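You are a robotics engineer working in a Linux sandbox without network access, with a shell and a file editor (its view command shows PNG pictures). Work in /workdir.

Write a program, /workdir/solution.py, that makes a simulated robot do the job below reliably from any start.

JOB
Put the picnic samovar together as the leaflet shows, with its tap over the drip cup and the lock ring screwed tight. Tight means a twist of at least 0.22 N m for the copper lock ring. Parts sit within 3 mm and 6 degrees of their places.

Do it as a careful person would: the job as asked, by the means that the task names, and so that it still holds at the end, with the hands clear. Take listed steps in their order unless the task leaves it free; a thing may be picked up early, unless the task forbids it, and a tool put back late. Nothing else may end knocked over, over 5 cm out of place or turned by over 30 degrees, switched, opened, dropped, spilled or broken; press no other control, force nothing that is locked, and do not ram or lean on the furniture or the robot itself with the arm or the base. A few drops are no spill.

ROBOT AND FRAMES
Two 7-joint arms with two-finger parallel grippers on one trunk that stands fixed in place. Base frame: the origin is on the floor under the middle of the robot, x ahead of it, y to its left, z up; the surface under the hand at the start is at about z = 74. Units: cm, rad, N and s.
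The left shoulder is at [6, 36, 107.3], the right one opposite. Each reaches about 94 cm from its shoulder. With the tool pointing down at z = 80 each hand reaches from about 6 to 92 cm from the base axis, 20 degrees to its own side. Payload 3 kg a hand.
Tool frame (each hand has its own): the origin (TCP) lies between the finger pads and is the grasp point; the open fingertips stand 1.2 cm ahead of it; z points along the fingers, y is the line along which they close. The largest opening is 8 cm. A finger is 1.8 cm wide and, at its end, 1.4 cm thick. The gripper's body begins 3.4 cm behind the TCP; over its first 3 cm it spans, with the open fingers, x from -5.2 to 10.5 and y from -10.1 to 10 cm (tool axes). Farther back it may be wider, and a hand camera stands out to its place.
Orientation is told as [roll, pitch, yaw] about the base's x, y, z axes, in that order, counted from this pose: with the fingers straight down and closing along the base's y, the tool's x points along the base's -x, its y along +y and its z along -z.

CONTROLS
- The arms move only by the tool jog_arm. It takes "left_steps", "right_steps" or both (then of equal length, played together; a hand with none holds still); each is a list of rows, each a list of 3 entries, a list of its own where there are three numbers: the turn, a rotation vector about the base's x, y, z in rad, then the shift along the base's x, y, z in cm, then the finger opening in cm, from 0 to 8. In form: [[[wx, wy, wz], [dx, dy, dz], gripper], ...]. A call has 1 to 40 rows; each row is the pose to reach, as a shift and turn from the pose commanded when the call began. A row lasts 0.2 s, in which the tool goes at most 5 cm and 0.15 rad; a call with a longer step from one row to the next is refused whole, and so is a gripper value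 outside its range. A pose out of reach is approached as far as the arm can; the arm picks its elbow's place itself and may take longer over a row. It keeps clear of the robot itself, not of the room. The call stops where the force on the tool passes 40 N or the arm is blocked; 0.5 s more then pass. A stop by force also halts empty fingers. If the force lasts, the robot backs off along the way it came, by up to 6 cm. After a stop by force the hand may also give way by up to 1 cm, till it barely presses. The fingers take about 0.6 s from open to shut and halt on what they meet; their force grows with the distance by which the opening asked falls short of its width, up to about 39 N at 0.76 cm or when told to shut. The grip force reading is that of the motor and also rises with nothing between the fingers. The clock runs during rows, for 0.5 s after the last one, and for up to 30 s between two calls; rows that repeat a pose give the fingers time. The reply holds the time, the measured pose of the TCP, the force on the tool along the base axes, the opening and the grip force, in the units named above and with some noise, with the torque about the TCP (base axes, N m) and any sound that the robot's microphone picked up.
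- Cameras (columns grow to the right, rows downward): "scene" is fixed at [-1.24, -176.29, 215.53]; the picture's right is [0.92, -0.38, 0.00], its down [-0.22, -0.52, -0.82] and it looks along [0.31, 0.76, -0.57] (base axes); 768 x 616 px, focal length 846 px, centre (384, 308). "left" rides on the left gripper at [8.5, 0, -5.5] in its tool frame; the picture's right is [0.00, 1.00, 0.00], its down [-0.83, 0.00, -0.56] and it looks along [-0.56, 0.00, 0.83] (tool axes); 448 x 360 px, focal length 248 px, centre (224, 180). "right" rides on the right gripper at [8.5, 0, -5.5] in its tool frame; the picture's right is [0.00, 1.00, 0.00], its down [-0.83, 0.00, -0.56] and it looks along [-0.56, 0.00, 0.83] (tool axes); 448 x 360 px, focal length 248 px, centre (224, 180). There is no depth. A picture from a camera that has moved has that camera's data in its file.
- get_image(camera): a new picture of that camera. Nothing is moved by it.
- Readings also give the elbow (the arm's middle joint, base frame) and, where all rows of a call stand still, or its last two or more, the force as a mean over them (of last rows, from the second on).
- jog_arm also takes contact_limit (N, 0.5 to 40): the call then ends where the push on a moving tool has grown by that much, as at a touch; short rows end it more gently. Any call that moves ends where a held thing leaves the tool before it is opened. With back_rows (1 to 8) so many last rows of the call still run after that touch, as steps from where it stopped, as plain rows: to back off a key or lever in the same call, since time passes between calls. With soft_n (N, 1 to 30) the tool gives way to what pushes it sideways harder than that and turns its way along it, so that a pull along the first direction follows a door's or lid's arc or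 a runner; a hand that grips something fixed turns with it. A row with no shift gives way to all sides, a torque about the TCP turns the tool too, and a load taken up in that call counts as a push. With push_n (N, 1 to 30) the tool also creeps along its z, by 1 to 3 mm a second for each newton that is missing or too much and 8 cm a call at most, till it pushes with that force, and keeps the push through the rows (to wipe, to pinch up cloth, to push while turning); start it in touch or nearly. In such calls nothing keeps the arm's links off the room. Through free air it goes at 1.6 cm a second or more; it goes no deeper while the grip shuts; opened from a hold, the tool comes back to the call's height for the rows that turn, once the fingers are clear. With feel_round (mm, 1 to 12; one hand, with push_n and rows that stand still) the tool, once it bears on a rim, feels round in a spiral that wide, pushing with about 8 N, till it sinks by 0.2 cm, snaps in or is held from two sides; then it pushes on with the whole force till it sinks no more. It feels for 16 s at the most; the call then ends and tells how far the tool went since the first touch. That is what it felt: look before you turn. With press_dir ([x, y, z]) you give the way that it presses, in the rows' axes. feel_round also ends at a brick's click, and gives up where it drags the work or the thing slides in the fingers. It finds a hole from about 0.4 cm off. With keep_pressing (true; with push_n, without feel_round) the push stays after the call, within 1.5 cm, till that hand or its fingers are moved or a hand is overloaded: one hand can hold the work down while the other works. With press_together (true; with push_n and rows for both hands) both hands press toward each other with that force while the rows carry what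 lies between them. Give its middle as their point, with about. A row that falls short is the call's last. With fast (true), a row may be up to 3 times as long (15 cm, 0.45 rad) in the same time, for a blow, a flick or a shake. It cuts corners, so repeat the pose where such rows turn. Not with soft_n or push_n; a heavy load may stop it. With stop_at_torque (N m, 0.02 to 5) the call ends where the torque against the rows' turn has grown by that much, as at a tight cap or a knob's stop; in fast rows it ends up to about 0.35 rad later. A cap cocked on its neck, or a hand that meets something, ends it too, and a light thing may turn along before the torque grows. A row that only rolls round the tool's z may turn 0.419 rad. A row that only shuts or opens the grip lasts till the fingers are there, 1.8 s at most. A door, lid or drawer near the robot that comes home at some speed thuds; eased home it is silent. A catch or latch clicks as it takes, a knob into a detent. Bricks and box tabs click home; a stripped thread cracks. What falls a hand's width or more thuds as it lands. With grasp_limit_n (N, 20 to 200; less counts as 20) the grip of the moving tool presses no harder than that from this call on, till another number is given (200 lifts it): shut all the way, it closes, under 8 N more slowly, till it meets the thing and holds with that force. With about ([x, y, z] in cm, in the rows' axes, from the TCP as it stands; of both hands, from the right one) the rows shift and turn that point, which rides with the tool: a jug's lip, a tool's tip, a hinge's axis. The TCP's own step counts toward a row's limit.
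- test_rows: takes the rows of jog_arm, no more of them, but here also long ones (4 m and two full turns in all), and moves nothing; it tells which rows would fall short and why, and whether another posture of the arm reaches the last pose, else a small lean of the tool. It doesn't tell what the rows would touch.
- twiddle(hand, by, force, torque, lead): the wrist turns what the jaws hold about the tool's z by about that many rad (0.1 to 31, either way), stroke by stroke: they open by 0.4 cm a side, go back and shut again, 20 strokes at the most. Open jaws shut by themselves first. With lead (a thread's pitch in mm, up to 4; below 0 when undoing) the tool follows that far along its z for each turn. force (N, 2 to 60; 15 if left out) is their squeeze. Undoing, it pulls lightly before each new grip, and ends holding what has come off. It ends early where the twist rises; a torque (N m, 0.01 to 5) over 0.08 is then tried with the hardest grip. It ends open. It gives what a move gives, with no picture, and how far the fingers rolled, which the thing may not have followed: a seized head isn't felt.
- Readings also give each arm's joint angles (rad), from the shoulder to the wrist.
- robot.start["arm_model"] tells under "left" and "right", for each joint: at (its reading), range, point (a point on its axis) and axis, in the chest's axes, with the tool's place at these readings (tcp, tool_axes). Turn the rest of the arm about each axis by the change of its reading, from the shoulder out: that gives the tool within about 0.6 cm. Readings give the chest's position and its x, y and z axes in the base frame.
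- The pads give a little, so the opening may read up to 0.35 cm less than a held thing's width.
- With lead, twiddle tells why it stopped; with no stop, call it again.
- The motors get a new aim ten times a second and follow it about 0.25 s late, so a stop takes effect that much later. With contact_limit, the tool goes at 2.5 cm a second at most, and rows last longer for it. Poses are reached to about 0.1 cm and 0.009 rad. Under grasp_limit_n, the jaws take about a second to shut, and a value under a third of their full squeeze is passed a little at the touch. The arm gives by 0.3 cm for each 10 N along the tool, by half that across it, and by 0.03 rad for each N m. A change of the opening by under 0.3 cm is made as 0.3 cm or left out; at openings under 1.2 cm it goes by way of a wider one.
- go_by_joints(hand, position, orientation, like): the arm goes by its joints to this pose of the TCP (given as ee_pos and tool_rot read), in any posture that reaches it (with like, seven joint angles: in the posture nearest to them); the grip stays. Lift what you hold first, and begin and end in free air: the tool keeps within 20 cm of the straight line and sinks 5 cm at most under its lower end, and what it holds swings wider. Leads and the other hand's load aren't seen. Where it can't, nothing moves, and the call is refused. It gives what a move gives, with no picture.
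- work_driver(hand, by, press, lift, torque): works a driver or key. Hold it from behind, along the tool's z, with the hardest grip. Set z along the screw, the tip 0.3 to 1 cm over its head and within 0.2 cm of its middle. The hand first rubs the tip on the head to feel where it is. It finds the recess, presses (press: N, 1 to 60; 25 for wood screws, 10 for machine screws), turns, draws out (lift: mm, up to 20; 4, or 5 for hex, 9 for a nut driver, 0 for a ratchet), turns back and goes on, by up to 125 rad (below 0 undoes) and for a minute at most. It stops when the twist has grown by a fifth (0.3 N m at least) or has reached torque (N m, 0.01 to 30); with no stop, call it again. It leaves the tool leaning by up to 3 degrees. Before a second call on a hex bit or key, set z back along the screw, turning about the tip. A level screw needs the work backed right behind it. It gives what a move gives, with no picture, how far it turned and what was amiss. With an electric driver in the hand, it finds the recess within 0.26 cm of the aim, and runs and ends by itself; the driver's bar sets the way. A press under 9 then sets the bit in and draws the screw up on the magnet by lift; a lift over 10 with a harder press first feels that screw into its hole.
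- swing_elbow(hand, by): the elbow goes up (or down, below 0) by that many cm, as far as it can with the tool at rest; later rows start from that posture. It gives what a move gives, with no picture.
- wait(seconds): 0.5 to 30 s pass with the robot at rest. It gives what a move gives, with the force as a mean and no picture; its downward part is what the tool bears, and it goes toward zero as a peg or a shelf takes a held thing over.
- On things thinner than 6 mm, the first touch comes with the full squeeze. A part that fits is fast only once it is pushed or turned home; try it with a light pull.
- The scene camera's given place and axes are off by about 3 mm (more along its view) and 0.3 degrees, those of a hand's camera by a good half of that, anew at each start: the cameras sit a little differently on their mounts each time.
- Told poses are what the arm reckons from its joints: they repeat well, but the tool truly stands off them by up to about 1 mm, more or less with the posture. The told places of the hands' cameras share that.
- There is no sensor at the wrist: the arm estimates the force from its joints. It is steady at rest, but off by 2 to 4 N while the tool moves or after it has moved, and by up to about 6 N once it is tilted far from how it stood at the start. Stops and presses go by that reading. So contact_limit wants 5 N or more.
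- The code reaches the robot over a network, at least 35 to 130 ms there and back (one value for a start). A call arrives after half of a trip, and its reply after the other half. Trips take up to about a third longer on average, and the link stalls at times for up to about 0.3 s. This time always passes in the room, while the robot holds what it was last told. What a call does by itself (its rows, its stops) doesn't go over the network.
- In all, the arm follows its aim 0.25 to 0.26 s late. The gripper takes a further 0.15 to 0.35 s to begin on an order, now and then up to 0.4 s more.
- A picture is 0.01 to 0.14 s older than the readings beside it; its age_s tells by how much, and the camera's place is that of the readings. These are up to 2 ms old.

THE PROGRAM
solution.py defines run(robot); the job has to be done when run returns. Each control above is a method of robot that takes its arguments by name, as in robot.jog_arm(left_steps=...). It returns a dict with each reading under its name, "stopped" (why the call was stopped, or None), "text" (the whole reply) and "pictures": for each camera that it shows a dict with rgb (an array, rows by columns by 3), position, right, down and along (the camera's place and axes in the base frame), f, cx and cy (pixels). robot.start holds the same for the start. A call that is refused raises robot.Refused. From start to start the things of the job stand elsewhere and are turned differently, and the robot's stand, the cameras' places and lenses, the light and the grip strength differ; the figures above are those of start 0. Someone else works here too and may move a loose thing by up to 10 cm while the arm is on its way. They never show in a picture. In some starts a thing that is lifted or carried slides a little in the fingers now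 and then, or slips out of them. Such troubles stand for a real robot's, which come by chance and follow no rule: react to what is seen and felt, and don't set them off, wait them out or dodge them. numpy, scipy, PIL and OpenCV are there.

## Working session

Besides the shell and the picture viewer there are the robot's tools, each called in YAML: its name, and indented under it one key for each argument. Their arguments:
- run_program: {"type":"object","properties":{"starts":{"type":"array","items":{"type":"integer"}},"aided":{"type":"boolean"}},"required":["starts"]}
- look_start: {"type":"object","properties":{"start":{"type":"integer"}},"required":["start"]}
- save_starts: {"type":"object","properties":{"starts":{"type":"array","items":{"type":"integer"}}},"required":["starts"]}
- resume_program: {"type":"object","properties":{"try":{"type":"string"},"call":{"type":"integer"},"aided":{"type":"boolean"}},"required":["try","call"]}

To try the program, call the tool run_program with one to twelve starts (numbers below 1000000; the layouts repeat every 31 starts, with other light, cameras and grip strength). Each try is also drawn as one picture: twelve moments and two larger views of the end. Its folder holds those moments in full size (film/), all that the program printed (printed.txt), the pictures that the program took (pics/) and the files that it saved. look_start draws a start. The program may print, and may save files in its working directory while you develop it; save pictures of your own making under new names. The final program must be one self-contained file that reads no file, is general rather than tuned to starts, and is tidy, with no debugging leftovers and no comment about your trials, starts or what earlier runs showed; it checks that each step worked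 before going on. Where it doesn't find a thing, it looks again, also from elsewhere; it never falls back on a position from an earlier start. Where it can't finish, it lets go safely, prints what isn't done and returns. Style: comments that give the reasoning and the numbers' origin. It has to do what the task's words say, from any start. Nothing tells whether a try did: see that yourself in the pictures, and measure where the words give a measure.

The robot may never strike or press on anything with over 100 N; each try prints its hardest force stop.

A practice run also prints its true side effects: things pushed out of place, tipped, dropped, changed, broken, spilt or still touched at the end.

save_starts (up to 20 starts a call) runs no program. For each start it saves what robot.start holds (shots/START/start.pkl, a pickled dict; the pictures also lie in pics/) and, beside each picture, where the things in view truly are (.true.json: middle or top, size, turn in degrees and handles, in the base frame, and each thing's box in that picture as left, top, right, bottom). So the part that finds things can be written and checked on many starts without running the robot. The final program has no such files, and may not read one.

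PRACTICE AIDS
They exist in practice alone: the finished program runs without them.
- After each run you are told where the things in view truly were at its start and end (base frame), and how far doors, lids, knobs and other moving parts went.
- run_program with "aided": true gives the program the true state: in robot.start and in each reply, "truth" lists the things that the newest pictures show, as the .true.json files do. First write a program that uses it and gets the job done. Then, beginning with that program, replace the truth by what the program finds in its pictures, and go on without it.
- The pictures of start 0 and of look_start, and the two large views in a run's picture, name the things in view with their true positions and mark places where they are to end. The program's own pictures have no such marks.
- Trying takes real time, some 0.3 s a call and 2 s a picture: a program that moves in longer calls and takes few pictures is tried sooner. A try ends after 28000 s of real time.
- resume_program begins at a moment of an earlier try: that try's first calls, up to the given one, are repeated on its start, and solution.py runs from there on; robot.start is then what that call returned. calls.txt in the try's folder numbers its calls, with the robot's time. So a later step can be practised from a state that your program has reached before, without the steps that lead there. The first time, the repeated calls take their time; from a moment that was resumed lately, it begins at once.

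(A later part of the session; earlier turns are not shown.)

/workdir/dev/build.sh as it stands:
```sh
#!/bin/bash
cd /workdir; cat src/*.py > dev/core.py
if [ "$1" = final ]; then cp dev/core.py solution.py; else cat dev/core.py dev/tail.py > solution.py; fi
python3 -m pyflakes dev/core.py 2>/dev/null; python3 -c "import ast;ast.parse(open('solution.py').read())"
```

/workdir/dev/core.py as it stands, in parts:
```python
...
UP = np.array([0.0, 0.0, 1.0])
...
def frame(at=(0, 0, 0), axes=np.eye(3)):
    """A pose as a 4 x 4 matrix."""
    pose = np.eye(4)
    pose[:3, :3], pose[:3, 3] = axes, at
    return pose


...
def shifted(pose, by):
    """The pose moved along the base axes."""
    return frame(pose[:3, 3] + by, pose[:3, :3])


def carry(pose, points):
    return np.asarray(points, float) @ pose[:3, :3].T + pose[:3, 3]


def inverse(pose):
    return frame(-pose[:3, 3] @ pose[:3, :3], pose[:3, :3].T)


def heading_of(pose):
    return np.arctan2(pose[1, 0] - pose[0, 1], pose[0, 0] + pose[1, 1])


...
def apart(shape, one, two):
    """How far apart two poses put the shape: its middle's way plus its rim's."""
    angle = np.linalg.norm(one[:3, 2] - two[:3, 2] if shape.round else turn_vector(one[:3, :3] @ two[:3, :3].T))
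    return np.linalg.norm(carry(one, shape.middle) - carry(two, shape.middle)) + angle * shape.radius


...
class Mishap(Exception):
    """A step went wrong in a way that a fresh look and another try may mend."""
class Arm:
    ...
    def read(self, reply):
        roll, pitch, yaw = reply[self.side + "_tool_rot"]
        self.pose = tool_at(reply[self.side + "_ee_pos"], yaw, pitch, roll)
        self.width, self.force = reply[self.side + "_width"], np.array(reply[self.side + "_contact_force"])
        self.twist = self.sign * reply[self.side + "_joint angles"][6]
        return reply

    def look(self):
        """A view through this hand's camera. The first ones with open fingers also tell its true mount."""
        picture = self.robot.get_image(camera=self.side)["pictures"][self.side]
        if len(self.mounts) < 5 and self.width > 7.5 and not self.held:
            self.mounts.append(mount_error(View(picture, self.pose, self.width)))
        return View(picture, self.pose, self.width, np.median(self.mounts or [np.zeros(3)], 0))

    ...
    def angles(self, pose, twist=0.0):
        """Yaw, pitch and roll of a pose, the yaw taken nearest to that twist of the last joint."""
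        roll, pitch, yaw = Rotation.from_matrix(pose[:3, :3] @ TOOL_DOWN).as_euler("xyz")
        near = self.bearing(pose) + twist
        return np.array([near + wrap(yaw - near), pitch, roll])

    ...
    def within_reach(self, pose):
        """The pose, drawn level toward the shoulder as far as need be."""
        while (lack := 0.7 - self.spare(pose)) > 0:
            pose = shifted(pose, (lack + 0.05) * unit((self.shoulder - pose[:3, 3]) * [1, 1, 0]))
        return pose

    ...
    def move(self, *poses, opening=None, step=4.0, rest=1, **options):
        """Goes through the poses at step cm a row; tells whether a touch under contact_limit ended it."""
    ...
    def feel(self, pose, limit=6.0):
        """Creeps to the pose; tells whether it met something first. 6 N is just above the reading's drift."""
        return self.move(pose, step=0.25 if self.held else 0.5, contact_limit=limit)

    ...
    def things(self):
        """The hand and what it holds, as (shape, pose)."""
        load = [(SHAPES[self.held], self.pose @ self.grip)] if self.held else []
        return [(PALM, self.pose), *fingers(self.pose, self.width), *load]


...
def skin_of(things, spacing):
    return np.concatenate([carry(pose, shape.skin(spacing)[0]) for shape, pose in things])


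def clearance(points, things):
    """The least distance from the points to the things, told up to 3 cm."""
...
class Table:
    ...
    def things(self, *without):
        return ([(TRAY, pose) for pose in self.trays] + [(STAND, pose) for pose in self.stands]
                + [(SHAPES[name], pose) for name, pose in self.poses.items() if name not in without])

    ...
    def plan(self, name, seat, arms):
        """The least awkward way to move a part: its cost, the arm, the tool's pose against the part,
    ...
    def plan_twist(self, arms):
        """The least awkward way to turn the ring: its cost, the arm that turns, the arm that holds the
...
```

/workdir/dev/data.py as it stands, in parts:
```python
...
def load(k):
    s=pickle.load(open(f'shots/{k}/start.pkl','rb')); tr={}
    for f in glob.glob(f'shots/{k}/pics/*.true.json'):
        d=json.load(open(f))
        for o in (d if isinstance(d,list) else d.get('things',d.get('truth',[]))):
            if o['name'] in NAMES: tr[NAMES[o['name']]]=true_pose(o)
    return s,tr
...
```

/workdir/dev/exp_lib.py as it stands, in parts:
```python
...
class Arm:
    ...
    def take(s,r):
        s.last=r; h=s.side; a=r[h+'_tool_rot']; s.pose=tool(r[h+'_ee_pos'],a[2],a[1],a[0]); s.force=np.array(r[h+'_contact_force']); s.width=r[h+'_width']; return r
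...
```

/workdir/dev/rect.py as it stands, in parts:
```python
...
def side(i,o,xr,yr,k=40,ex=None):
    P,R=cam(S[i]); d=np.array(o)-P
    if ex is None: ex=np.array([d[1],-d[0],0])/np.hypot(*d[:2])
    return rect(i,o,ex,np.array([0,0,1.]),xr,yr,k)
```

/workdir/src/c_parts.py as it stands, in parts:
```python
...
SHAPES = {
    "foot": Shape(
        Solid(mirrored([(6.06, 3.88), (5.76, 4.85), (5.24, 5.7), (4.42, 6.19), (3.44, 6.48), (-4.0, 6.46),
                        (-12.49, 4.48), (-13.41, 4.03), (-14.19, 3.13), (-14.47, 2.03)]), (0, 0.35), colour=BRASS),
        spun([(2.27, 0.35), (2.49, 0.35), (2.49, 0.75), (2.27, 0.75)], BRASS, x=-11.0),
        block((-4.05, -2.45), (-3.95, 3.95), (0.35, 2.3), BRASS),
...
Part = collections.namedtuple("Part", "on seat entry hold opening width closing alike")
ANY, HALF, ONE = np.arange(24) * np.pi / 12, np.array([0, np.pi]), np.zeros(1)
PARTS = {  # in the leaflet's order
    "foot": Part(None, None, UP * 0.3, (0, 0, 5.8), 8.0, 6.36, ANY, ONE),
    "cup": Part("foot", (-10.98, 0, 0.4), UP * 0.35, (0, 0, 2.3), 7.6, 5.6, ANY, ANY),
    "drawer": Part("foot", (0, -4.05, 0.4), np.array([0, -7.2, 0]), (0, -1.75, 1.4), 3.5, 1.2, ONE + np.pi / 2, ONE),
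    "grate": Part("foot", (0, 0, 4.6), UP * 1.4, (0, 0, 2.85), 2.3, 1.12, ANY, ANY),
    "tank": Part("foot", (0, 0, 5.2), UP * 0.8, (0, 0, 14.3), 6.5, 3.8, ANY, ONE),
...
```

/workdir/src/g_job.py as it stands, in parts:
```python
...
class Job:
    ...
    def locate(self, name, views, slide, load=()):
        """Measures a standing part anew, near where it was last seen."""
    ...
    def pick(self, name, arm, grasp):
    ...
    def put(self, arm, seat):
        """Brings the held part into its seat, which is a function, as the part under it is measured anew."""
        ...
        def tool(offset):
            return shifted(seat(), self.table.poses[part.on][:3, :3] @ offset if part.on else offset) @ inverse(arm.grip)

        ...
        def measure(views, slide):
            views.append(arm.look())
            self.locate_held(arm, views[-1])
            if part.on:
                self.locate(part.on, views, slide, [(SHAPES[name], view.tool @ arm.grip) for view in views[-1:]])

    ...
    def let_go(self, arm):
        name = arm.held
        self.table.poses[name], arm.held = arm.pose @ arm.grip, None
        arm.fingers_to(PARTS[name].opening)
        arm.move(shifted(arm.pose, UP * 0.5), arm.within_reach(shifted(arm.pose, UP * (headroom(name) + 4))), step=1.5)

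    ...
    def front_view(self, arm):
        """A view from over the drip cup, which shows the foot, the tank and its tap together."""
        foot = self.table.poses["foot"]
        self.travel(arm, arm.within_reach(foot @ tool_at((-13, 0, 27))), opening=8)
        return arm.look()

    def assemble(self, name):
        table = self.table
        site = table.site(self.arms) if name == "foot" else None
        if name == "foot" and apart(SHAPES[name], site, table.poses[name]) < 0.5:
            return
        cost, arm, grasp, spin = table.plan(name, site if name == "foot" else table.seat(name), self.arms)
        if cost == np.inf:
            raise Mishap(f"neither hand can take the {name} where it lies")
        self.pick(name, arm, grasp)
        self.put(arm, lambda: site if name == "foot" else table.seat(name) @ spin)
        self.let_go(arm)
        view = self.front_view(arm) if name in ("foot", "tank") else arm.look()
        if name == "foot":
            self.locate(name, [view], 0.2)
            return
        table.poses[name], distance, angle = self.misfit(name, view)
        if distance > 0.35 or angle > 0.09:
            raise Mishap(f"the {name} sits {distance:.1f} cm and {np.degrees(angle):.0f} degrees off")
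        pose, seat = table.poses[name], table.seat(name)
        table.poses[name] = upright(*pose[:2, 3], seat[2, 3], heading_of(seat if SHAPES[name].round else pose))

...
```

```bash
cd /workdir && python3 - <<'E'
import re
def sub(f,a,b):
    s=open(f).read(); assert s.count(a)==1,(f,a,s.count(a)); open(f,'w').write(s.replace(a,b))
sub('src/c_parts.py','''ANY, HALF, ONE = np.arange(24) * np.pi / 12, np.array([0, np.pi]), np.zeros(1)
''','''ANY, HALF, ONE = np.arange(24) * np.pi / 12, np.array([0, np.pi]), np.zeros(1)
# The foot's weight lies toward the cup's end, and would tip it round pads that close across it.
LENGTHWISE = ANY[np.abs(np.sin(ANY)) > 0.8]
''')
sub('src/c_parts.py','8.0, 6.36, ANY, ONE)','8.0, 6.36, LENGTHWISE, ONE)')
sub('src/g_job.py','''    def assemble(self, name):
        table = self.table
        site = table.site(self.arms) if name == "foot" else None
        if name == "foot" and apart(SHAPES[name], site, table.poses[name]) < 0.5:
            return
        cost, arm, grasp, spin = table.plan(name, site if name == "foot" else table.seat(name), self.arms)
        if cost == np.inf:
            raise Mishap(f"neither hand can take the {name} where it lies")
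        self.pick(name, arm, grasp)
        self.put(arm, lambda: site if name == "foot" else table.seat(name) @ spin)
        self.let_go(arm)
        view = self.front_view(arm) if name in ("foot", "tank") else arm.look()
        if name == "foot":
            self.locate(name, [view], 0.2)
            return
''','''    def take(self, name, seat):
        """Picks a part up so that it can go to that seat; gives the arm and the part's turn in the seat."""
        cost, arm, grasp, spin = self.table.plan(name, seat, self.arms)
        if cost == np.inf:
            raise Mishap(f"neither hand can take the {name} where it lies")
        self.pick(name, arm, grasp)
        return arm, spin

    def stand_foot(self):
        """Shifts the foot, if it stands where the hands would lack room or reach."""
        site = self.table.site(self.arms)
        if apart(SHAPES["foot"], site, self.table.poses["foot"]) > 0.5:
            arm, _ = self.take("foot", site)
            arm.move(arm.within_reach(shifted(site @ inverse(arm.grip), UP * 2.0)), step=1.0)
            arm.move(shifted(site @ inverse(arm.grip), UP * 1.0), step=0.5)
            arm.feel(shifted(site @ inverse(arm.grip), UP * -0.3), 12)
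            self.let_go(arm)
            self.locate("foot", [self.front_view(arm)], 0.3)

    def assemble(self, name):
        table = self.table
        if name == "foot":
            return self.stand_foot()
        arm, spin = self.take(name, table.seat(name))
        self.put(arm, lambda: table.seat(name) @ spin)
        self.let_go(arm)
        view = self.front_view(arm) if name == "tank" else arm.look()
''')
sub('src/g_job.py','self.table.poses[part.on][:3, :3] @ offset if part.on else offset)','self.table.poses[part.on][:3, :3] @ offset)')
sub('src/g_job.py','''            if part.on:
                self.locate(part.on, views,''','''            self.locate(part.on, views,''')
E
sh dev/build.sh
cat > dev/tstay.py <<'E'
from data import *
class R:
    def __init__(s,st): s.start=st
for k in eval(sys.argv[1]):
    s,tr=load(k); s2,tr2=load(k+31); tr={**tr2,**tr}
    job=Job(R(s)); T=job.table; T.trays=[tr['trayL'],tr['trayR']]; T.stands=[tr['key']]; T.poses={n:tr[n] for n in PARTS}
    foot=tr['foot']; drawer = frame(np.add(PARTS["drawer"].seat, PARTS["drawer"].entry))
    room = skin_of([(SHAPES["foot"], np.eye(4)), (SHAPES["drawer"], drawer)], 0.7)
    c=clearance(carry(foot,room),T.things('foot'))
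    out=[]
    for n in PARTS:
        seat=foot if n=='foot' else T.seat(n)
        cst,arm,g,spin=T.plan(n,seat,job.arms)
        out.append(f"{n[:3]} {arm.side[0]} {cst:.0f} {arm.angles(T.poses[n]@g)[1]:.2f}".replace('-0.00','0').replace('0.00','0') if arm else n+' FAIL')
        T.poses[n]=seat
        if n=='ring': cs,a,b,g=T.plan_twist(job.arms); out.append(f'TW {a.side[0]} {cs:.0f}')
    print(k,foot[:2,3],f"{np.degrees(heading_of(foot)):.0f} room {c:.1f}",' '.join(out),flush=True)
E
(python3 dev/tstay.py "range(10)" > /tmp/a.txt &  python3 dev/tstay.py "range(10,20)" > /tmp/b.txt; wait); cat /tmp/a.txt /tmp/b.txt
```

```text
0 [76.27 -0.22] -3 room 3.0 foo r 1 -0.10 cup l 1 -0.10 drawer FAIL gra l 3 -0.10 tan l 1 -0.10 key l 3 -0.30 lid r 4 -0.10 rin l 3 -0.10 TW r 2 cro r 1 -0.10 pot r 2 -0.20 cov r 2 -0.20
1 [84.45 -7.46] -19 room 3.0 foo r 3 -0.30 cup l 1 -0.10 drawer FAIL gra r 4 -0.30 tan l 9 -0.60 key l 3 -0.30 lid r 7 -0.30 rin r 6 -0.30 TW l inf cro r 3 -0.30 pot r 4 -0.30 cov r 4 -0.30
2 [76.48  0.13] -1 room 3.0 foo r 1 -0.10 cup l 1 -0.10 drawer FAIL gra l 3 -0.10 tan l 1 -0.10 key l 3 -0.30 lid r 4 -0.10 rin l 3 -0.10 TW l 2 cro r 1 -0.10 pot r 2 -0.20 cov r 2 -0.20
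3 [83.88  0.91] -18 room 3.0 foo r 6 -0.45 cup l 1 -0.10 drawer FAIL gra l 6 -0.30 tan l 5 -0.30 key l 3 -0.30 lid r 10 -0.45 rin l 6 -0.45 TW l inf cro r 5 -0.45 pot r 6 -0.45 cov r 6 -0.45
4 [73.88 -4.37] -1 room 1.3 foo r 0 0 cup l 1 -0.10 dra r 20 -0.10 gra l 3 -0.10 tan l 1 -0.10 key l 3 -0.30 lid r 3 0 rin l 3 -0.10 TW r 1 cro r 0 0 pot r 0 0 cov r 1 0
5 [75.25 -2.31] -7 room 3.0 foo r 0 0 cup l 1 -0.10 dra r 14 -0.10 gra l 3 -0.10 tan l 1 -0.10 key l 3 -0.30 lid r 3 0 rin l 3 -0.10 TW r 1 cro r 0 0 pot r 1 -0.10 cov r 1 -0.10
6 [ 81.32 -11.05] 16 room 1.8 foo r 2 -0.10 cup l 2 -0.20 drawer FAIL gra l 12 -0.60 tan l 9 -0.60 key r 3 -0.30 lid r 5 -0.20 ring FAIL TW r 3 cro r 1 -0.10 pot r 2 -0.20 cov r 2 -0.20
7 [85.07  8.69] 4 room 2.0 foo l 5 -0.45 cup l 1 -0.10 drawer FAIL gra l 5 -0.30 tan l 3 -0.30 key l 3 -0.30 lid FAIL rin l 5 -0.30 TW l inf crown FAIL pot FAIL cover FAIL
8 [72.77  4.64] 13 room 3.0 foo l 0 0 cup l 1 -0.10 dra r 17 -0.10 gra l 3 -0.10 tan l 1 0 key l 3 -0.30 lid r 4 -0.10 rin l 2 0 TW r 1 cro r 1 -0.10 pot r 1 -0.10 cov r 2 -0.10
9 [78.42  0.15] -16 room 3.0 foo r 1 -0.20 cup l 1 -0.10 dra r 9 -0.20 gra l 4 -0.20 tan l 2 -0.20 key l 3 -0.30 lid r 5 -0.20 rin l 3 -0.20 TW l inf cro r 2 -0.20 pot r 2 -0.20 cov r 3 -0.30
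10 [79.92  3.79] 30 room 3.0 foo l 1 -0.20 cup l 1 0 drawer FAIL gra l 3 -0.20 tan l 2 -0.20 key l 3 -0.30 lid r 7 -0.30 rin l 3 -0.20 TW l inf cro r 3 -0.30 pot r 5 -0.45 cov r 5 -0.45
11 [73.39 -6.87] -25 room -0.2 foo r 0 0 cup l 2 -0.20 drawer FAIL gra l 3 -0.10 tan l 1 -0.10 key l 3 -0.30 lid r 3 0 rin l 3 -0.10 TW l 5 cro r 0 0 pot r 0 0 cov r 1 0
12 [83.57 -7.84] -13 room -0.3 foo r 3 -0.30 cup l 1 -0.10 drawer FAIL gra r 5 -0.30 tan l 9 -0.60 key l 3 -0.30 lid r 6 -0.20 ring FAIL TW l inf cro r 3 -0.30 pot r 3 -0.30 cov r 3 -0.30
13 [ 78.76 -12.71] -14 room 1.5 foo r 0 0 cup l 1 -0.10 dra r 18 -0.20 gra r 6 -0.30 tan l 6 -0.45 key l 3 -0.30 lid r 4 0 rin r 5 -0.30 TW l inf cro r 0 0 pot r 1 -0.10 cov r 1 -0.10
14 [ 79.19 -10.37] -12 room 3.0 foo r 0 0 cup l 2 -0.20 dra r 10 -0.20 gra r 4 -0.20 tan l 6 -0.45 key l 3 -0.30 lid r 4 -0.10 rin r 7 -0.45 TW l inf cro r 1 0 pot r 1 -0.10 cov r 1 -0.10
15 [82.74 -9.92] 15 room 1.4 foo r 4 -0.30 cup l 2 -0.20 drawer FAIL gra r 11 -0.60 tan l 9 -0.60 key r 3 -0.30 lid r 5 -0.20 ring FAIL TW l inf cro r 2 -0.20 pot r 3 -0.30 cov r 3 -0.30
16 [84.37 -4.24] -13 room -0.3 foo r 5 -0.45 cup l 1 -0.10 drawer FAIL gra l 11 -0.60 tan l 7 -0.45 key l 3 -0.30 lid r 8 -0.30 ring FAIL TW l inf cro r 4 -0.30 pot r 5 -0.45 cov r 5 -0.45
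17 [73.08 -6.55] -2 room -0.3 foo r 0 0 cup l 1 -0.10 drawer FAIL gra l 3 -0.10 tan l 1 -0.10 key l 3 -0.30 lid r 3 0 rin l 3 -0.10 TW r 1 cro r 0 0 pot r 0 0 cov r 1 0
18 [79.32 -5.65] 16 room 1.8 foo r 2 -0.10 cup l 1 -0.10 dra r 19 -0.10 gra l 5 -0.30 tan l 4 -0.30 key l 3 -0.30 lid r 5 -0.10 rin l 5 -0.30 TW r 3 cro r 1 -0.10 pot r 2 -0.20 cov r 2 -0.20
19 [80.76 -5.46] -5 room 0.2 foo r 2 -0.20 cup l 1 -0.10 drawer FAIL gra l 7 -0.45 tan l 5 -0.30 key l 3 -0.30 lid r 5 -0.20 rin l 6 -0.45 TW l inf cro r 2 -0.20 pot r 2 -0.20 cov r 3 -0.20
```

run_program:
  starts: [0]
  aided: true

```text
start 0: the program ran to its end; ended at 779 s after 395 calls; force stops 0; side effects: none; picture: runs/014_start0/film.png
truly, at the start (base frame, cm): samovar foot middle [72.1, 0.0, 77.0], turned -93.0 degrees; ash drawer middle [63.3, -31.0, 75.6], turned -87.0 degrees; samovar tank middle [77.9, 32.2, 82.5], turned -91.0 degrees; iron grate middle [73.6, 19.8, 76.0], turned -91.0 degrees; samovar ring lid middle [82.3, -40.5, 75.9], turned -87.0 degrees; tap key middle [64.6, 20.0, 77.2], turned -91.0 degrees; brass drip cup middle [64.2, 27.0, 75.9], turned -91.0 degrees; samovar crown middle [72.4, -43.0, 76.1], turned -87.0 degrees; blue china cover middle [63.9, -43.0, 76.1], turned -87.0 degrees; blue china pot middle [76.1, -28.6, 77.5], turned -87.0 degrees; copper lock ring middle [64.1, 35.5, 75.2], turned -91.0 degrees; samovar tank tray middle [74.7, 28.3, 74.9], turned -91.0 degrees; china teapot tray middle [73.5, -35.0, 74.7], turned -87.0 degrees
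truly, at the end (base frame, cm): samovar foot middle [70.7, 0.3, 77.0], turned -100.0 degrees; ash drawer middle [74.5, -2.5, 75.4], turned -100.0 degrees; samovar tank middle [72.2, 0.2, 87.1], turned -101.0 degrees; samovar ring lid middle [75.1, -0.5, 91.2], turned -54.0 degrees; tap key middle [66.7, 1.3, 84.4], turned -103.0 degrees; brass drip cup middle [64.1, 1.3, 75.7], turned -175.0 degrees; samovar crown middle [75.1, -0.4, 95.2], turned -68.0 degrees; blue china cover middle [75.0, -0.5, 102.6], turned -52.0 degrees; blue china pot middle [75.1, -0.2, 98.8], turned -101.0 degrees; copper lock ring middle [75.1, -0.4, 93.1], turned -126.0 degrees; china teapot tray middle [73.5, -35.0, 74.7], turned -87.0 degrees; samovar tank tray middle [74.7, 28.3, 74.9], turned -91.0 degrees
the fingers met something over the drawer; trying again
the tank does not go into its seat; trying again
the tank does not go into its seat; trying again
calls 395 time 778.5 pictures 83
```

View /workdir/runs/014_start0/film.png

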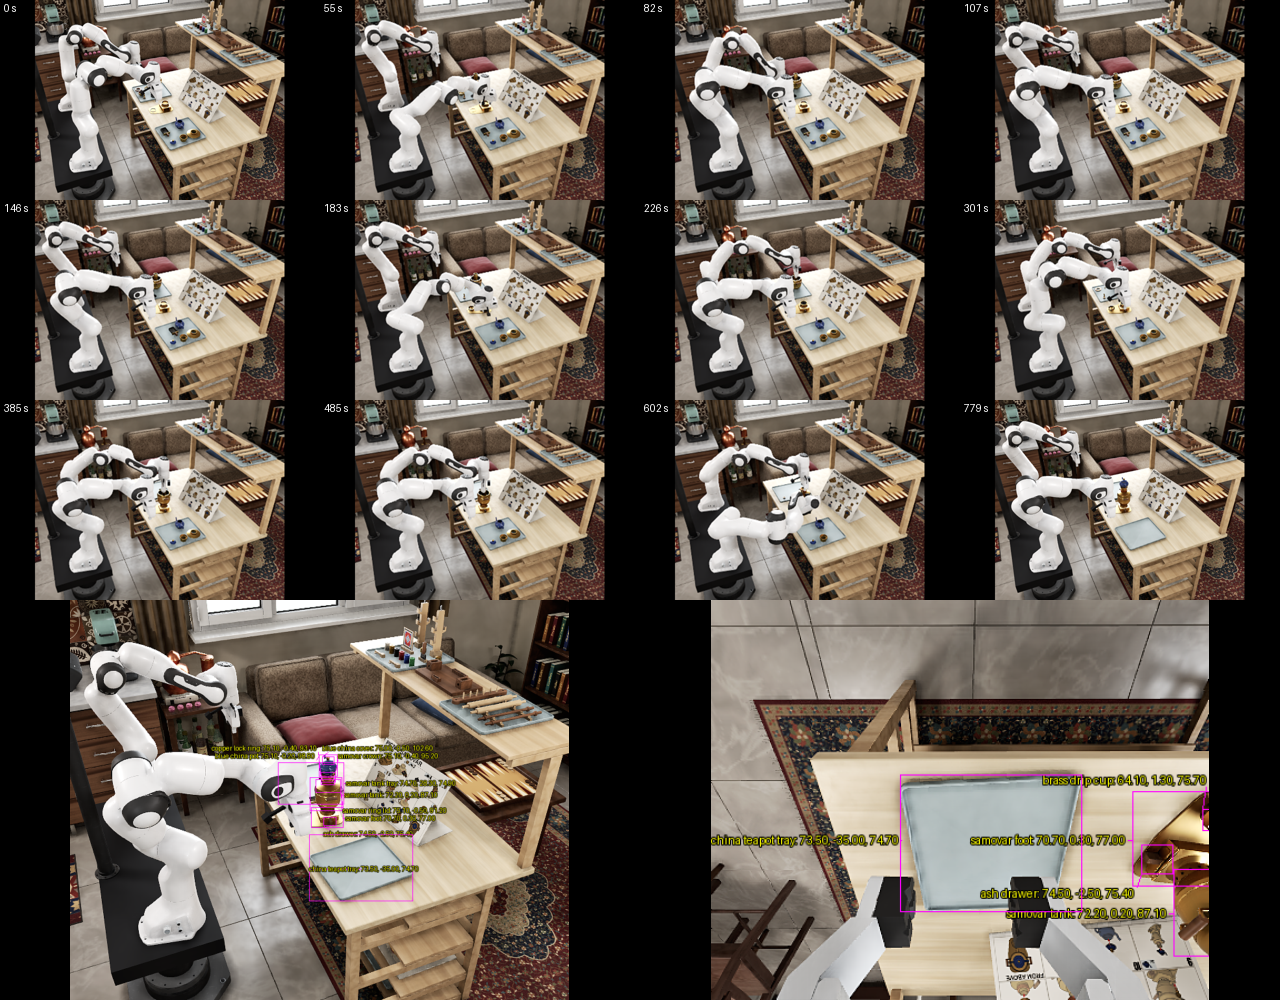

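```bash
cd /workdir && grep -v search runs/014*/log.txt | cut -c1-190 | sed -n '30,215p'
```

```text
[ 12    11] PICK foot right 
[ 12    11] PARK left
[ 13    44]   jog_ l 11  [46.04, 39.89, 104.99] [0.0, 0.0, 0.0] F [0.3, -0.9, 0.2] w 8.01 0.1  
[ 14    46]   jog_ l 2  [45.92, 40.17, 104.99] [0.0, 0.0, 0.0] F [0.3, -1.0, 0.1] w 8.01 0.0  
[ 15    49]   jog_ r 14  [76.47, -0.18, 90.1] [-0.002, -0.096, 1.005] F [-4.0, 0.5, -1.0] w 8.01 0.1  
[ 16    50]   jog_ r 3  [76.36, -0.35, 86.24] [-0.002, -0.098, 1.003] F [-3.4, 0.9, 1.6] w 8.01 0.0  
[ 17    50]   look 3 right
[ 17    50]     fit foot [3] s0.35 sup 0.76 sh 0.88 n827 [76.37 -0.07 74.  ] h-2.5 t0.0 d[-0.03  0.18 -0.01] ERR [ 0.1   0.14 -0.  ] h0.5 tt0
[ 18    52]   jog_ r 4  [76.41, -0.0, 82.07] [0.0, -0.105, 1.003] F [-1.9, 2.1, -0.5] w 8.01 0.1  
[ 19    54]   jog_ r 6 {'contact_limit': 8} [76.38, -0.1, 79.87] [-0.002, -0.096, 1.004] F [-2.5, 1.1, 0.2] w 8.01 0.0  
[ 20    54]   look 4 right
[ 20    54]     fit foot [3, 4] s0.1 sup 0.70 sh 0.88 n1574 [76.33 -0.07 74.08] h-2.6 t0.0 d[-0.05  0.    0.08] ERR [0.05 0.14 0.08] h0.4 tt0
[ 21    55]   jog_ r 2 {'contact_limit': 8} [76.28, -0.1, 79.99] [0.0, -0.101, 0.997] F [-3.9, 0.9, -0.9] w 8.01 0.1  
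[ 22    57]   jog_ r 3  [76.29, -0.11, 79.98] [0.0, -0.101, 0.998] F [-3.8, 1.1, -1.1] w 6.38 38.9  
[ 23    58]   jog_ r 3  [76.28, -0.12, 81.9] [0.002, -0.1, 0.998] F [-2.8, 0.2, -11.8] w 6.38 39.3  
[ 24    60]   jog_ r 6  [74.85, -0.26, 81.91] [0.002, -0.105, 0.875] F [-2.6, 2.2, -11.9] w 6.38 39.0  
[ 25    61]   jog_ r 4  [74.91, -0.34, 80.94] [0.002, -0.105, 0.876] F [-4.1, 0.4, -10.3] w 6.38 39.2  
[ 26    63]   jog_ r 7 {'contact_limit': 12} [74.92, -0.24, 80.0] [0.0, -0.096, 0.878] F [-4.0, -0.4, -2.7] w 6.38 38.7  
[ 26    63] LET_GO right
[ 27    65]   jog_ r 3  [74.89, -0.28, 80.0] [0.0, -0.094, 0.88] F [-2.2, 0.2, 0.1] w 7.98 0.1  
[ 28    66]   jog_ r 5  [74.87, -0.31, 85.01] [-0.007, -0.096, 0.879] F [-4.4, -0.5, 0.8] w 7.98 0.1  
[ 29    68]   jog_ r 5  [74.86, -0.32, 97.23] [-0.009, -0.094, 0.878] F [-2.7, -0.8, -0.5] w 7.98 0.1  
[ 30    70]   jog_ r 9  [62.21, 1.96, 101.14] [0.002, 0.0, -0.164] F [-3.4, -0.7, 0.6] w 7.98 0.0  
[ 31    71]   jog_ r 2  [62.19, 2.1, 101.16] [-0.007, 0.004, -0.161] F [-4.1, -0.2, 0.6] w 7.98 0.0  
[ 32    71]   look 5 right
[ 32    71]     fit foot [5] s0.3 sup 0.84 sh 1.00 n962 [75.08 -0.39 74.04] h-9.3 t0.3 d[ 0.14 -0.17 -0.06] ERR [ 0.25 -0.04  0.04] h-0.3 tt0
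[ 32    71] PLAN cup cost 1.1 left grasp [ 1.05 -0.   -0.  ] spin -1.31
[ 32    71] PICK cup left 
[ 32    71] PARK right
[ 33    76]   jog_ r 12  [46.1, -39.95, 105.01] [0.0, -0.004, 0.002] F [-3.4, 0.4, 1.0] w 7.98 0.0  
[ 34    77]   jog_ r 2  [46.0, -40.0, 104.99] [0.002, 0.002, -0.003] F [-3.1, 0.4, 0.9] w 7.98 0.0  
[ 35    80]   jog_ l 9  [64.27, 26.9, 98.22] [-0.002, -0.002, 1.051] F [0.1, -1.0, 0.5] w 7.59 0.0  
[ 36    82]   jog_ l 9  [64.14, 27.01, 83.29] [0.002, 0.002, 1.044] F [-0.2, -1.4, -0.1] w 7.59 0.0  
[ 37    82]   look 6 left
[ 37    82]     fit cup [6] s0.35 sup 0.93 sh 1.00 n246 [64.17 27.05 74.57] h0.0 t0.0 d[-0.04  0.07  0.03] ERR [-0.03  0.05 -0.03] h0.0 tt0
[ 38    84]   jog_ l 4  [64.19, 27.07, 79.23] [0.002, 0.002, 1.044] F [0.0, -1.0, 0.7] w 7.59 0.0  
[ 39    85]   jog_ l 6 {'contact_limit': 8} [64.18, 27.03, 76.87] [-0.005, 0.0, 1.054] F [-0.8, -0.8, 0.6] w 7.59 0.1  
[ 40    85]   look 7 left
[ 40    85]     fit cup [6, 7] s0.1 sup 0.90 sh 1.00 n483 [64.17 27.05 74.6 ] h0.0 t0.0 d[ 0.   -0.01  0.03] ERR [-0.03  0.05 -0.  ] h0.0 tt0
[ 41    87]   jog_ l 3  [64.18, 27.01, 76.89] [-0.006, -0.005, 1.054] F [-0.5, -0.5, 1.1] w 5.6 39.6  
[ 42    88]   jog_ l 3  [64.13, 27.02, 78.86] [-0.006, -0.005, 1.054] F [-0.3, -1.2, -0.3] w 5.6 39.2  
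[ 42    88] PUT left 
[ 43    89]   jog_ l 2  [64.13, 27.02, 81.54] [-0.006, -0.005, 1.054] F [-0.4, -1.2, -0.9] w 5.6 38.8  
[ 44    93]   jog_ l 17  [64.22, 1.41, 80.59] [-0.005, -0.004, -0.415] F [0.3, -1.4, -1.2] w 5.6 39.1  
[ 45    94]   jog_ l 2  [64.27, 1.42, 80.61] [-0.014, -0.004, -0.424] F [0.3, -1.5, -1.5] w 5.6 38.4  
[ 46    94]   look 8 left
[ 46    94]     fit cup* [8] s0.06 sup 0.94 sh 0.99 n233 [64.23  1.44 78.33] h-84.7 t0.5 d[-0.05  0.04  0.01] ERR [0.03 0.04 0.03] h0.0 tt0
[ 46    94]     fit cup* [8] s0.35 sup 0.93 sh 0.99 n233 [64.22  1.44 78.34] h-84.7 t0.5 d[-0.06  0.05  0.02] ERR [0.02 0.04 0.04] h0.0 tt0
[ 46    94]     fit foot [8] s0.2 sup 0.69 sh 0.42 n414 [74.93 -0.39 74.03] h-9.5 t0.3 d[-0.15 -0.   -0.01] ERR [ 0.1  -0.04  0.03] h-0.5 tt0
[ 47    96]   jog_ l 4  [64.13, 1.48, 78.05] [-0.014, -0.004, -0.424] F [0.4, -0.6, -0.4] w 5.6 38.7  
[ 48    96]   look 9 left
[ 48    96]     fit cup* [9] s0.06 sup 0.94 sh 0.99 n233 [64.07  1.47 75.76] h-84.7 t0.5 d[-0.03 -0.02 -0.01] ERR [-0.03  0.07  0.06] h0.0 tt0
[ 48    96]     fit cup* [9] s0.35 sup 0.94 sh 0.99 n234 [64.07  1.47 75.76] h-84.6 t0.5 d[-0.03 -0.02 -0.01] ERR [-0.03  0.07  0.06] h0.0 tt0
[ 48    96]     fit foot [8, 9] s0.08 sup 0.59 sh 0.61 n1009 [74.93 -0.38 74.  ] h-9.2 t0.3 d[ 0.    0.02 -0.03] ERR [ 0.1  -0.02 -0.  ] h-0.2 tt0
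[ 49    97]   jog_ l 3  [64.14, 1.38, 77.41] [-0.005, -0.003, -0.416] F [-0.2, -1.0, -0.5] w 5.6 38.7  
[ 50    99]   jog_ l 7 {'contact_limit': 6} [64.19, 1.35, 76.69] [-0.011, -0.004, -0.41] F [-1.5, -0.6, -0.1] w 5.6 39.5 stopped in row 6 (left hand): the force on the tool changed by as muc
[ 50    99] LET_GO left
[ 51   101]   jog_ l 3  [64.19, 1.35, 76.69] [-0.011, -0.004, -0.41] F [-1.3, -0.8, 0.0] w 7.59 0.1  
[ 52   102]   jog_ l 5  [64.17, 1.35, 82.13] [-0.011, -0.004, -0.41] F [-0.6, -2.7, -0.5] w 7.59 0.0  
[ 53   102]   look 10 left
[ 53   102]     fit foot [10] s0.1 sup 0.64 sh 0.81 n790 [74.96 -0.35 74.01] h-8.9 t0.3 d[0.03 0.03 0.01] ERR [0.13 0.   0.01] h0.1 tt0
[ 53   102]     fit cup [10] s0.15 sup 0.91 sh 1.00 n242 [64.13  1.35 74.44] h-8.9 t0.2 d[0.02 0.   0.01] ERR [0.03 0.05 0.04] h0.0 tt0
[ 53   102] MISFIT cup 0.02 0.1
[ 53   102] PLAN drawer cost 9.6 right grasp [ 1.63 -0.2  -0.  ] spin 0.00
[ 53   102] PICK drawer right 
[ 53   102] PARK left
[ 54   104]   jog_ l 4  [64.15, 1.3, 92.18] [-0.011, -0.004, -0.41] F [0.1, -1.1, -0.5] w 7.59 0.0  
[ 55   107]   jog_ l 12  [45.96, 40.07, 105.05] [-0.005, 0.002, -0.004] F [-1.4, -1.8, -0.8] w 7.59 0.1  
[ 56   108]   jog_ l 2  [46.07, 39.99, 105.05] [0.003, 0.0, 0.005] F [-1.2, -1.7, -0.4] w 7.59 0.0  
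[ 57   111]   jog_ r 14  [63.48, -34.66, 99.14] [-0.002, -0.199, 1.637] F [-2.4, 0.4, 0.9] w 3.53 0.0  
[ 58   114]   jog_ r 10  [63.49, -34.65, 82.93] [-0.002, -0.201, 1.635] F [-2.2, 1.1, 2.5] w 3.53 0.1  
[ 59   114]   look 11 right
[ 59   114]     fit drawer [11] s0.35 sup 0.69 sh 1.00 n263 [ 63.38 -32.88  74.74] h3.3 t0.0 d[-0.05  0.01  0.02] ERR [-0.02 -0.01  0.14] h0.3 tt0
[ 60   116]   jog_ r 4  [63.45, -34.6, 78.87] [0.005, -0.204, 1.626] F [-4.1, 0.5, 0.3] w 3.53 0.2  
[ 61   117]   jog_ r 7 {'contact_limit': 8} [63.52, -34.68, 77.88] [0.0, -0.203, 1.627] F [-3.7, -0.4, -1.1] w 3.53 0.1 stopped in row 5 (right hand): the force on the tool changed by as muc
[ 61   117] MISHAP in pick the fingers met something over the drawer
[ 61   117] SURVEY drawer
[ 62   119]   jog_ r 7  [63.44, -34.67, 98.1] [0.004, -0.194, 1.623] F [-3.5, 0.6, -0.8] w 3.53 0.0  
[ 63   122]   jog_ r 14  [60.06, -31.92, 104.07] [-0.005, -0.005, 0.0] F [-3.4, 0.5, 0.5] w 7.98 0.1  
[ 64   123]   jog_ r 2  [60.0, -32.07, 104.0] [0.007, 0.0, 0.002] F [-4.0, 0.4, 1.2] w 7.98 0.1  
[ 65   123]   look 12 right
[ 66   126]   jog_ l 5  [60.02, 30.01, 104.0] [0.003, 0.0, 0.005] F [-0.2, -1.5, -0.2] w 7.98 0.0  
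[ 67   127]   jog_ l 2  [59.99, 30.06, 104.0] [0.004, 0.0, -0.003] F [0.3, -1.5, -0.3] w 7.98 0.0  
[ 68   127]   look 13 left
[ 68   127] PARK right
[ 69   129]   jog_ r 5  [45.96, -39.98, 104.95] [-0.002, -0.001, 0.002] F [-3.8, -1.0, -0.1] w 7.98 0.0  
[ 70   130]   jog_ r 2  [45.97, -40.03, 104.99] [-0.003, 0.002, 0.002] F [-4.4, 0.0, -0.1] w 7.98 0.0  
[ 71   133]   jog_ l 8  [60.02, 1.05, 104.12] [-0.003, 0.002, -0.005] F [0.3, -1.3, 0.5] w 7.98 0.1  
[ 72   135]   jog_ l 2  [59.99, 0.9, 103.86] [-0.004, 0.002, 0.003] F [0.0, -1.1, 0.9] w 7.98 0.2  
[ 73   135]   look 14 left
[ 73   135]     fit tray [12, 13, 14] s0.4 sup 0.54 sh 1.00 n1756 [ 73.45 -34.83  73.8 ] h3.3 t0.0 d[-0.01 -0.06 -0.03] 
[ 73   135]     fit tray [12, 13, 14] s0.4 sup 0.50 sh 1.00 n1960 [74.21 28.39 73.96] h-1.0 t0.0 d[ 0.02 -0.08 -0.08] 
[ 73   135]     fit stack [12, 13, 14] s0.4 sup 0.66 sh 1.00 n3068 [74.94 -0.42 74.01] h-9.1 t0.3 d[-0.02 -0.07  0.  ] 
[ 73   135]     fit lid [12, 13, 14] s0.2 sup 0.80 sh 1.00 n445 [ 82.49 -40.53  74.64] h-0.0 t0.0 d[-0.05  0.04  0.02] ERR [ 0.19 -0.03  0.04] h-0.0 tt0
[ 73   135]     fit tank [12, 13, 14] s0.2 sup 0.56 sh 1.00 n1428 [80.85 32.19 74.52] h-1.0 t0.0 d[ 0.01  0.01 -0.04] ERR [ 0.08  0.04 -0.08] h-0.0 tt0
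[ 73   135]     fit pot [12, 13, 14] s0.2 sup 0.57 sh 1.00 n852 [ 76.22 -28.83  74.6 ] h3.2 t0.0 d[-0.05  0.03  0.01] ERR [ 0.11 -0.03  0.  ] h0.2 tt0
[ 73   135]     fit cover [12, 13, 14] s0.2 sup 0.85 sh 1.00 n122 [ 63.96 -42.99  74.74] h0.0 t0.0 d[-0.03  0.05  0.03] ERR [0.06 0.01 0.14] h-0.0 tt0
[ 73   135]     fit grate [12, 13, 14] s0.2 sup 0.74 sh 1.00 n305 [73.55 19.8  74.57] h0.0 t0.0 d[ 0.    0.01 -0.04] ERR [-0.05 -0.   -0.03] h0.0 tt0
[ 73   135]     fit key [12, 13, 14] s0.2 sup 0.61 sh 0.88 n151 [64.55 19.98 74.58] h177.9 t0.0 d[-0.01  0.01 -0.03] ERR [-0.05 -0.02 -0.02] h178.9 tt0
[ 73   135]     fit ring [12, 13, 14] s0.2 sup 0.92 sh 1.00 n182 [64.09 35.51 74.56] h-0.0 t0.0 d[ 0.    0.02 -0.05] ERR [-0.01  0.01 -0.04] h0.0 tt0
[ 73   135]     fit drawer [12, 13, 14] s0.2 sup 0.09 sh 1.00 n637 [ 63.53 -32.89  74.76] h1.8 t0.0 d[ 0.15 -0.01  0.02] ERR [-6.03  1.87  0.16] h-3.2 tt0
[ 73   135]     fit crown [12, 13, 14] s0.2 sup 0.74 sh 1.00 n313 [ 72.55 -43.06  74.7 ] h0.0 t0.0 d[-0.05  0.05  0.02] ERR [ 0.15 -0.06  0.1 ] h-0.0 tt0
[ 73   135]     fit drawer [12, 13, 14] s0.2 sup 0.64 sh 1.00 n641 [ 69.58 -34.76  74.74] h5.4 t0.0 d[-0.    0.02 -0.01] ERR [ 0.02 -0.    0.14] h0.4 tt0
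[ 73   135] PLAN drawer cost 12.7 right grasp [ 1.67 -0.3  -0.  ] spin 0.00
[ 73   135] PICK drawer right 
[ 73   135] PARK left
[ 74   146]   jog_ l 11  [45.95, 40.02, 105.03] [-0.002, -0.004, 0.002] F [0.1, -2.1, -1.0] w 7.98 0.1  
[ 75   147]   jog_ l 2  [46.0, 39.98, 105.03] [0.002, -0.003, 0.002] F [-0.1, -2.0, -0.8] w 7.98 0.0  
[ 76   150]   jog_ r 15  [69.78, -36.47, 97.84] [0.004, -0.298, 1.667] F [-3.1, 0.7, -0.2] w 3.47 0.1  
[ 77   153]   jog_ r 9  [69.77, -36.53, 83.09] [0.002, -0.298, 1.665] F [-2.4, -0.2, -0.4] w 3.47 0.0  
[ 78   153]   look 15 right
[ 78   153]     fit drawer [15] s0.35 sup 0.76 sh 1.00 n263 [ 69.53 -34.84  74.73] h4.8 t0.0 d[-0.05 -0.08 -0.01] ERR [-0.03 -0.08  0.13] h-0.2 tt0
[ 79   154]   jog_ r 4  [69.71, -36.61, 78.94] [-0.009, -0.304, 1.651] F [-3.1, 2.2, 1.1] w 3.47 0.0  
[ 80   156]   jog_ r 7 {'contact_limit': 8} [69.62, -36.58, 76.3] [0.005, -0.299, 1.655] F [-2.7, 0.3, 0.9] w 3.47 0.1  
[ 81   156]   look 16 right
[ 81   156]     fit drawer [15, 16] s0.1 sup 0.78 sh 1.00 n440 [ 69.54 -34.81  74.71] h4.5 t0.0 d[ 0.01  0.03 -0.03] ERR [-0.02 -0.05  0.11] h-0.5 tt0
[ 82   158]   jog_ r 3  [69.62, -36.58, 76.31] [0.005, -0.299, 1.655] F [-2.7, -0.2, 0.9] w 1.18 38.7  
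[ 83   159]   jog_ r 3  [69.62, -36.55, 78.34] [0.005, -0.299, 1.655] F [-3.0, 0.1, -0.6] w 1.18 39.6  
[ 83   159] PUT right 
[ 84   160]   jog_ r 3  [69.6, -36.56, 83.46] [0.007, -0.297, 1.655] F [-3.1, 0.9, -2.1] w 1.18 39.3  
[ 85   163]   jog_ r 10  [72.92, -13.33, 84.2] [0.005, -0.295, 1.417] F [-2.1, -1.0, -1.5] w 1.18 39.0  
[ 86   164]   jog_ r 4  [72.88, -13.2, 79.53] [0.005, -0.297, 1.419] F [-3.6, 1.3, 1.8] w 1.15 39.3  
[ 87   164]   look 17 right
[ 87   164]     fit drawer* [17] s0.06 sup 0.83 sh 0.58 n155 [ 73.17 -11.47  77.94] h-9.1 t0.2 d[ 0.02 -0.01  0.01] ERR [-0.03 -0.02  0.14] h-0.1 tt0
[ 87   164]     fit drawer* [17] s0.35 sup 0.83 sh 0.60 n160 [ 73.17 -11.49  77.98] h-9.1 t0.7 d[ 0.01 -0.03  0.05] ERR [-0.04 -0.04  0.18] h-0.1 tt0
[ 87   164]     fit foot [17] s0.2 sup 0.76 sh 0.50 n517 [74.8  -0.24 73.98] h-9.3 t0.3 d[-0.14  0.19 -0.02] ERR [-0.03  0.12 -0.02] h-0.3 tt0
[ 88   166]   jog_ r 4  [72.71, -13.07, 76.91] [0.007, -0.293, 1.41] F [-3.6, 0.6, -0.2] w 1.15 38.8  
[ 89   166]   look 18 right
[ 89   166]     fit drawer* [18] s0.06 sup 0.79 sh 0.58 n156 [ 73.01 -11.33  75.35] h-9.4 t0.2 d[-0.    0.01  0.03] ERR [-0.06  0.01  0.15] h0.6 tt0
[ 89   166]     fit drawer* [18] s0.35 sup 0.79 sh 0.58 n155 [ 73.02 -11.31  75.36] h-9.4 t0.3 d[0.   0.03 0.05] ERR [-0.06  0.03  0.16] h0.6 tt0
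[ 89   166]     fit foot [17, 18] s0.08 sup 0.68 sh 0.51 n935 [74.8  -0.19 73.98] h-9.3 t0.3 d[-0.    0.05 -0.  ] ERR [-0.03  0.17 -0.02] h-0.3 tt0
[ 90   167]   jog_ r 3  [72.74, -12.97, 76.12] [0.005, -0.299, 1.41] F [-2.4, -0.5, 0.5] w 1.15 39.0  
[ 91   172]   jog_ r 32 {'contact_limit': 6} [73.37, -8.67, 76.1] [0.01, -0.288, 1.412] F [-0.8, -0.2, -0.3] w 1.15 38.6 stopped in row 19 (right hand): the force on the tool changed by as m
[ 92   174]   jog_ r 7  [72.7, -13.03, 75.99] [0.01, -0.297, 1.412] F [-3.0, 0.4, 0.5] w 1.15 39.3  
[ 93   175]   jog_ r 2  [72.69, -13.09, 76.77] [0.01, -0.29, 1.414] F [-2.1, -1.1, -2.9] w 1.15 39.0  
[ 94   175]   look 19 right
[ 94   175]     fit drawer* [19] s0.06 sup 0.85 sh 0.60 n161 [ 72.99 -11.32  75.23] h-9.5 t0.6 d[0.01 0.04 0.03] ERR [-0.01  0.03  0.13] h-0.5 tt0
[ 94   175]     fit drawer* [19] s0.35 sup 0.84 sh 0.61 n162 [ 73.03 -11.19  75.2 ] h-9.6 t0.4 d[ 0.05  0.16 -0.  ] ERR [0.02 0.16 0.1 ] h-0.6 tt0
[ 94   175]     fit foot [17, 18, 19] s0.08 sup 0.63 sh 0.52 n1404 [74.81 -0.18 74.  ] h-9.2 t0.3 d[0.01 0.01 0.02] ERR [-0.02  0.18 -0.  ] h-0.2 tt0
[ 95   176]   jog_ r 3  [72.71, -13.05, 76.06] [0.005, -0.293, 1.422] F [-2.6, 0.7, 1.6] w 1.15 38.6  
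[ 96   183]   jog_ r 33 {'contact_limit': 9} [73.82, -6.13, 76.05] [0.005, -0.29, 1.417] F [-2.8, -1.4, 3.2] w 1.15 39.3 stopped in row 31 (right hand): the force on the tool changed by as m
[ 96   183] LET_GO right
[ 97   185]   jog_ r 3  [73.81, -6.12, 76.05] [0.007, -0.288, 1.416] F [-3.1, 0.4, 0.0] w 3.47 0.1  
[ 98   187]   jog_ r 5  [73.86, -6.08, 81.67] [0.006, -0.288, 1.416] F [-3.4, 0.6, -0.2] w 3.47 0.0  
[ 99   187]   look 20 right
[ 99   187]     fit foot [20] s0.1 sup 0.71 sh 0.75 n757 [74.85 -0.21 73.99] h-8.8 t0.3 d[ 0.04 -0.04 -0.  ] ERR [ 0.02  0.14 -0.01] h0.2 tt0
[ 99   187]     fit drawer [20] s0.15 sup 0.78 sh 0.48 n125 [74.11 -4.28 74.49] h-9.2 t0.9 d[-0.11 -0.07  0.08] ERR [0.01 0.07 0.09] h-0.2 tt0
[ 99   187] MISFIT drawer 0.15 0.7
[ 99   187] PLAN grate cost 3.3 left grasp [ 0.26 -0.1  -0.  ] spin -0.52
[ 99   187] PICK grate left 
[ 99   187] PARK right
[100   189]   jog_ r 4  [73.88, -6.13, 91.79] [0.006, -0.288, 1.416] F [-1.7, -0.7, -0.6] w 3.47 0.1  
[101   192]   jog_ r 13  [45.94, -39.98, 105.0] [0.002, -0.003, 0.003] F [-4.0, 0.3, -0.1] w 3.47 0.0  
[102   193]   jog_ r 2  [46.04, -40.02, 104.98] [0.0, -0.002, 0.003] F [-3.8, 0.4, 0.1] w 3.47 0.0  
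[103   196]   jog_ l 9  [73.61, 19.79, 94.72] [0.002, -0.096, 0.264] F [0.1, -0.8, 0.8] w 2.27 0.1  
[104   198]   jog_ l 7  [73.54, 19.81, 83.67] [-0.005, -0.103, 0.255] F [-1.1, -1.6, 0.4] w 2.27 0.0  
[105   198]   look 21 left
[105   198]     fit grate [21] s0.35 sup 0.79 sh 1.00 n148 [73.55 19.88 74.55] h-0.0 t0.0 d[-0.    0.08 -0.02] ERR [-0.05  0.08 -0.05] h0.0 tt0
[106   199]   jog_ l 4  [73.53, 19.84, 79.44] [0.005, -0.098, 0.264] F [-0.9, -2.1, -0.4] w 2.27 0.0  
[107   201]   jog_ l 5 {'contact_limit': 8} [73.53, 19.83, 77.46] [-0.002, -0.105, 0.265] F [-0.3, -2.0, 0.7] w 2.27 0.1  
[108   201]   look 22 left
[108   201]     fit grate [21, 22] s0.1 sup 0.71 sh 1.00 n273 [73.54 19.88 74.58] h-0.0 t0.0 d[-0.02  0.    0.03] ERR [-0.06  0.08 -0.02] h0.0 tt0
[109   202]   jog_ l 3  [73.54, 19.87, 77.46] [0.0, -0.105, 0.265] F [-0.4, -2.0, 0.6] w 1.12 39.4  
[110   204]   jog_ l 3  [73.53, 19.92, 79.48] [0.0, -0.103, 0.265] F [-0.4, -1.3, -1.6] w 1.12 38.9  
[110   204] PUT left 
[111   204]   jog_ l 2  [73.58, 19.87, 82.33] [-0.002, -0.103, 0.265] F [-0.3, -1.9, -1.5] w 1.12 39.0  
[112   207]   jog_ l 9  [74.86, -0.12, 86.33] [-0.004, -0.103, -0.41] F [0.3, -1.0, -1.5] w 1.12 38.9  
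[113   208]   jog_ l 2  [74.95, -0.16, 86.38] [-0.005, -0.105, -0.419] F [0.1, -0.9, -1.5] w 1.12 38.8  
[114   208]   look 23 left
[114   208]     fit grate* [23] s0.06 sup 0.63 sh 0.87 n121 [74.96 -0.16 83.49] h-39.2 t0.3 d[ 0.02  0.01 -0.01] ERR [ 0.06  0.04 -0.01] h0.0 tt0
[114   208]     fit grate* [23] s0.35 sup 0.67 sh 0.87 n121 [74.99 -0.17 83.48] h-39.2 t0.4 d[ 0.05 -0.   -0.02] ERR [ 0.09  0.03 -0.02] h0.0 tt0
[114   208]     fit foot [23] s0.2 sup 0.70 sh 0.61 n511 [74.93 -0.34 73.93] h-9.1 t0.3 d[ 0.08 -0.12 -0.07] ERR [ 0.1   0.02 -0.07] h-0.1 tt0
[115   209]   jog_ l 4  [74.9, -0.34, 83.7] [-0.005, -0.105, -0.419] F [0.0, -1.4, -1.0] w 1.12 38.9  
[116   209]   look 24 left
[116   209]     fit grate* [24] s0.06 sup 0.66 sh 0.87 n121 [74.89 -0.34 80.81] h-39.2 t0.4 d[-0.02  0.   -0.  ] ERR [-0.01  0.06  0.01] h0.0 tt0
[116   209]     fit grate* [24] s0.35 sup 0.67 sh 0.87 n120 [74.89 -0.34 80.82] h-39.2 t0.7 d[-0.02 -0.    0.01] ERR [-0.01  0.06  0.02] h0.0 tt0
[116   209]     fit foot [23, 24] s0.08 sup 0.69 sh 0.57 n957 [74.93 -0.34 73.92] h-9.1 t0.3 d[ 0.  0. -0.] ERR [ 0.1   0.02 -0.08] h-0.1 tt0
[117   211]   jog_ l 2  [75.02, -0.37, 83.28] [-0.005, -0.096, -0.41] F [0.0, -1.4, -0.9] w 1.12 38.9  
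[118   213]   jog_ l 11 {'contact_limit': 6} [75.05, -0.32, 81.46] [-0.002, -0.101, -0.419] F [0.3, -1.1, -0.2] w 1.12 39.0 stopped in row 11 (left hand): the force on the tool changed by as
[118   213] LET_GO left
[119   215]   jog_ l 3  [75.05, -0.32, 81.46] [-0.002, -0.101, -0.419] F [0.0, -1.0, -0.2] w 2.32 0.0  
[120   216]   jog_ l 5  [75.07, -0.35, 86.59] [-0.002, -0.101, -0.419] F [-0.3, -1.6, -0.7] w 2.32 0.0  
[121   216]   look 25 left
[121   216]     fit foot [25] s0.1 sup 0.76 sh 0.65 n545 [74.94 -0.37 73.94] h-9.1 t0.3 d[ 0.01 -0.03  0.01] ERR [ 0.11 -0.02 -0.06] h-0.1 tt0
[121   216]     fit grate [25] s0.15 sup 0.68 sh 0.67 n98 [74.93 -0.29 78.72] h-9.1 t0.5 d[-0.03  0.07  0.18] ERR [-0.07  0.11  0.12] h0.0 tt0
[121   216] MISFIT grate 0.19 0.2
```

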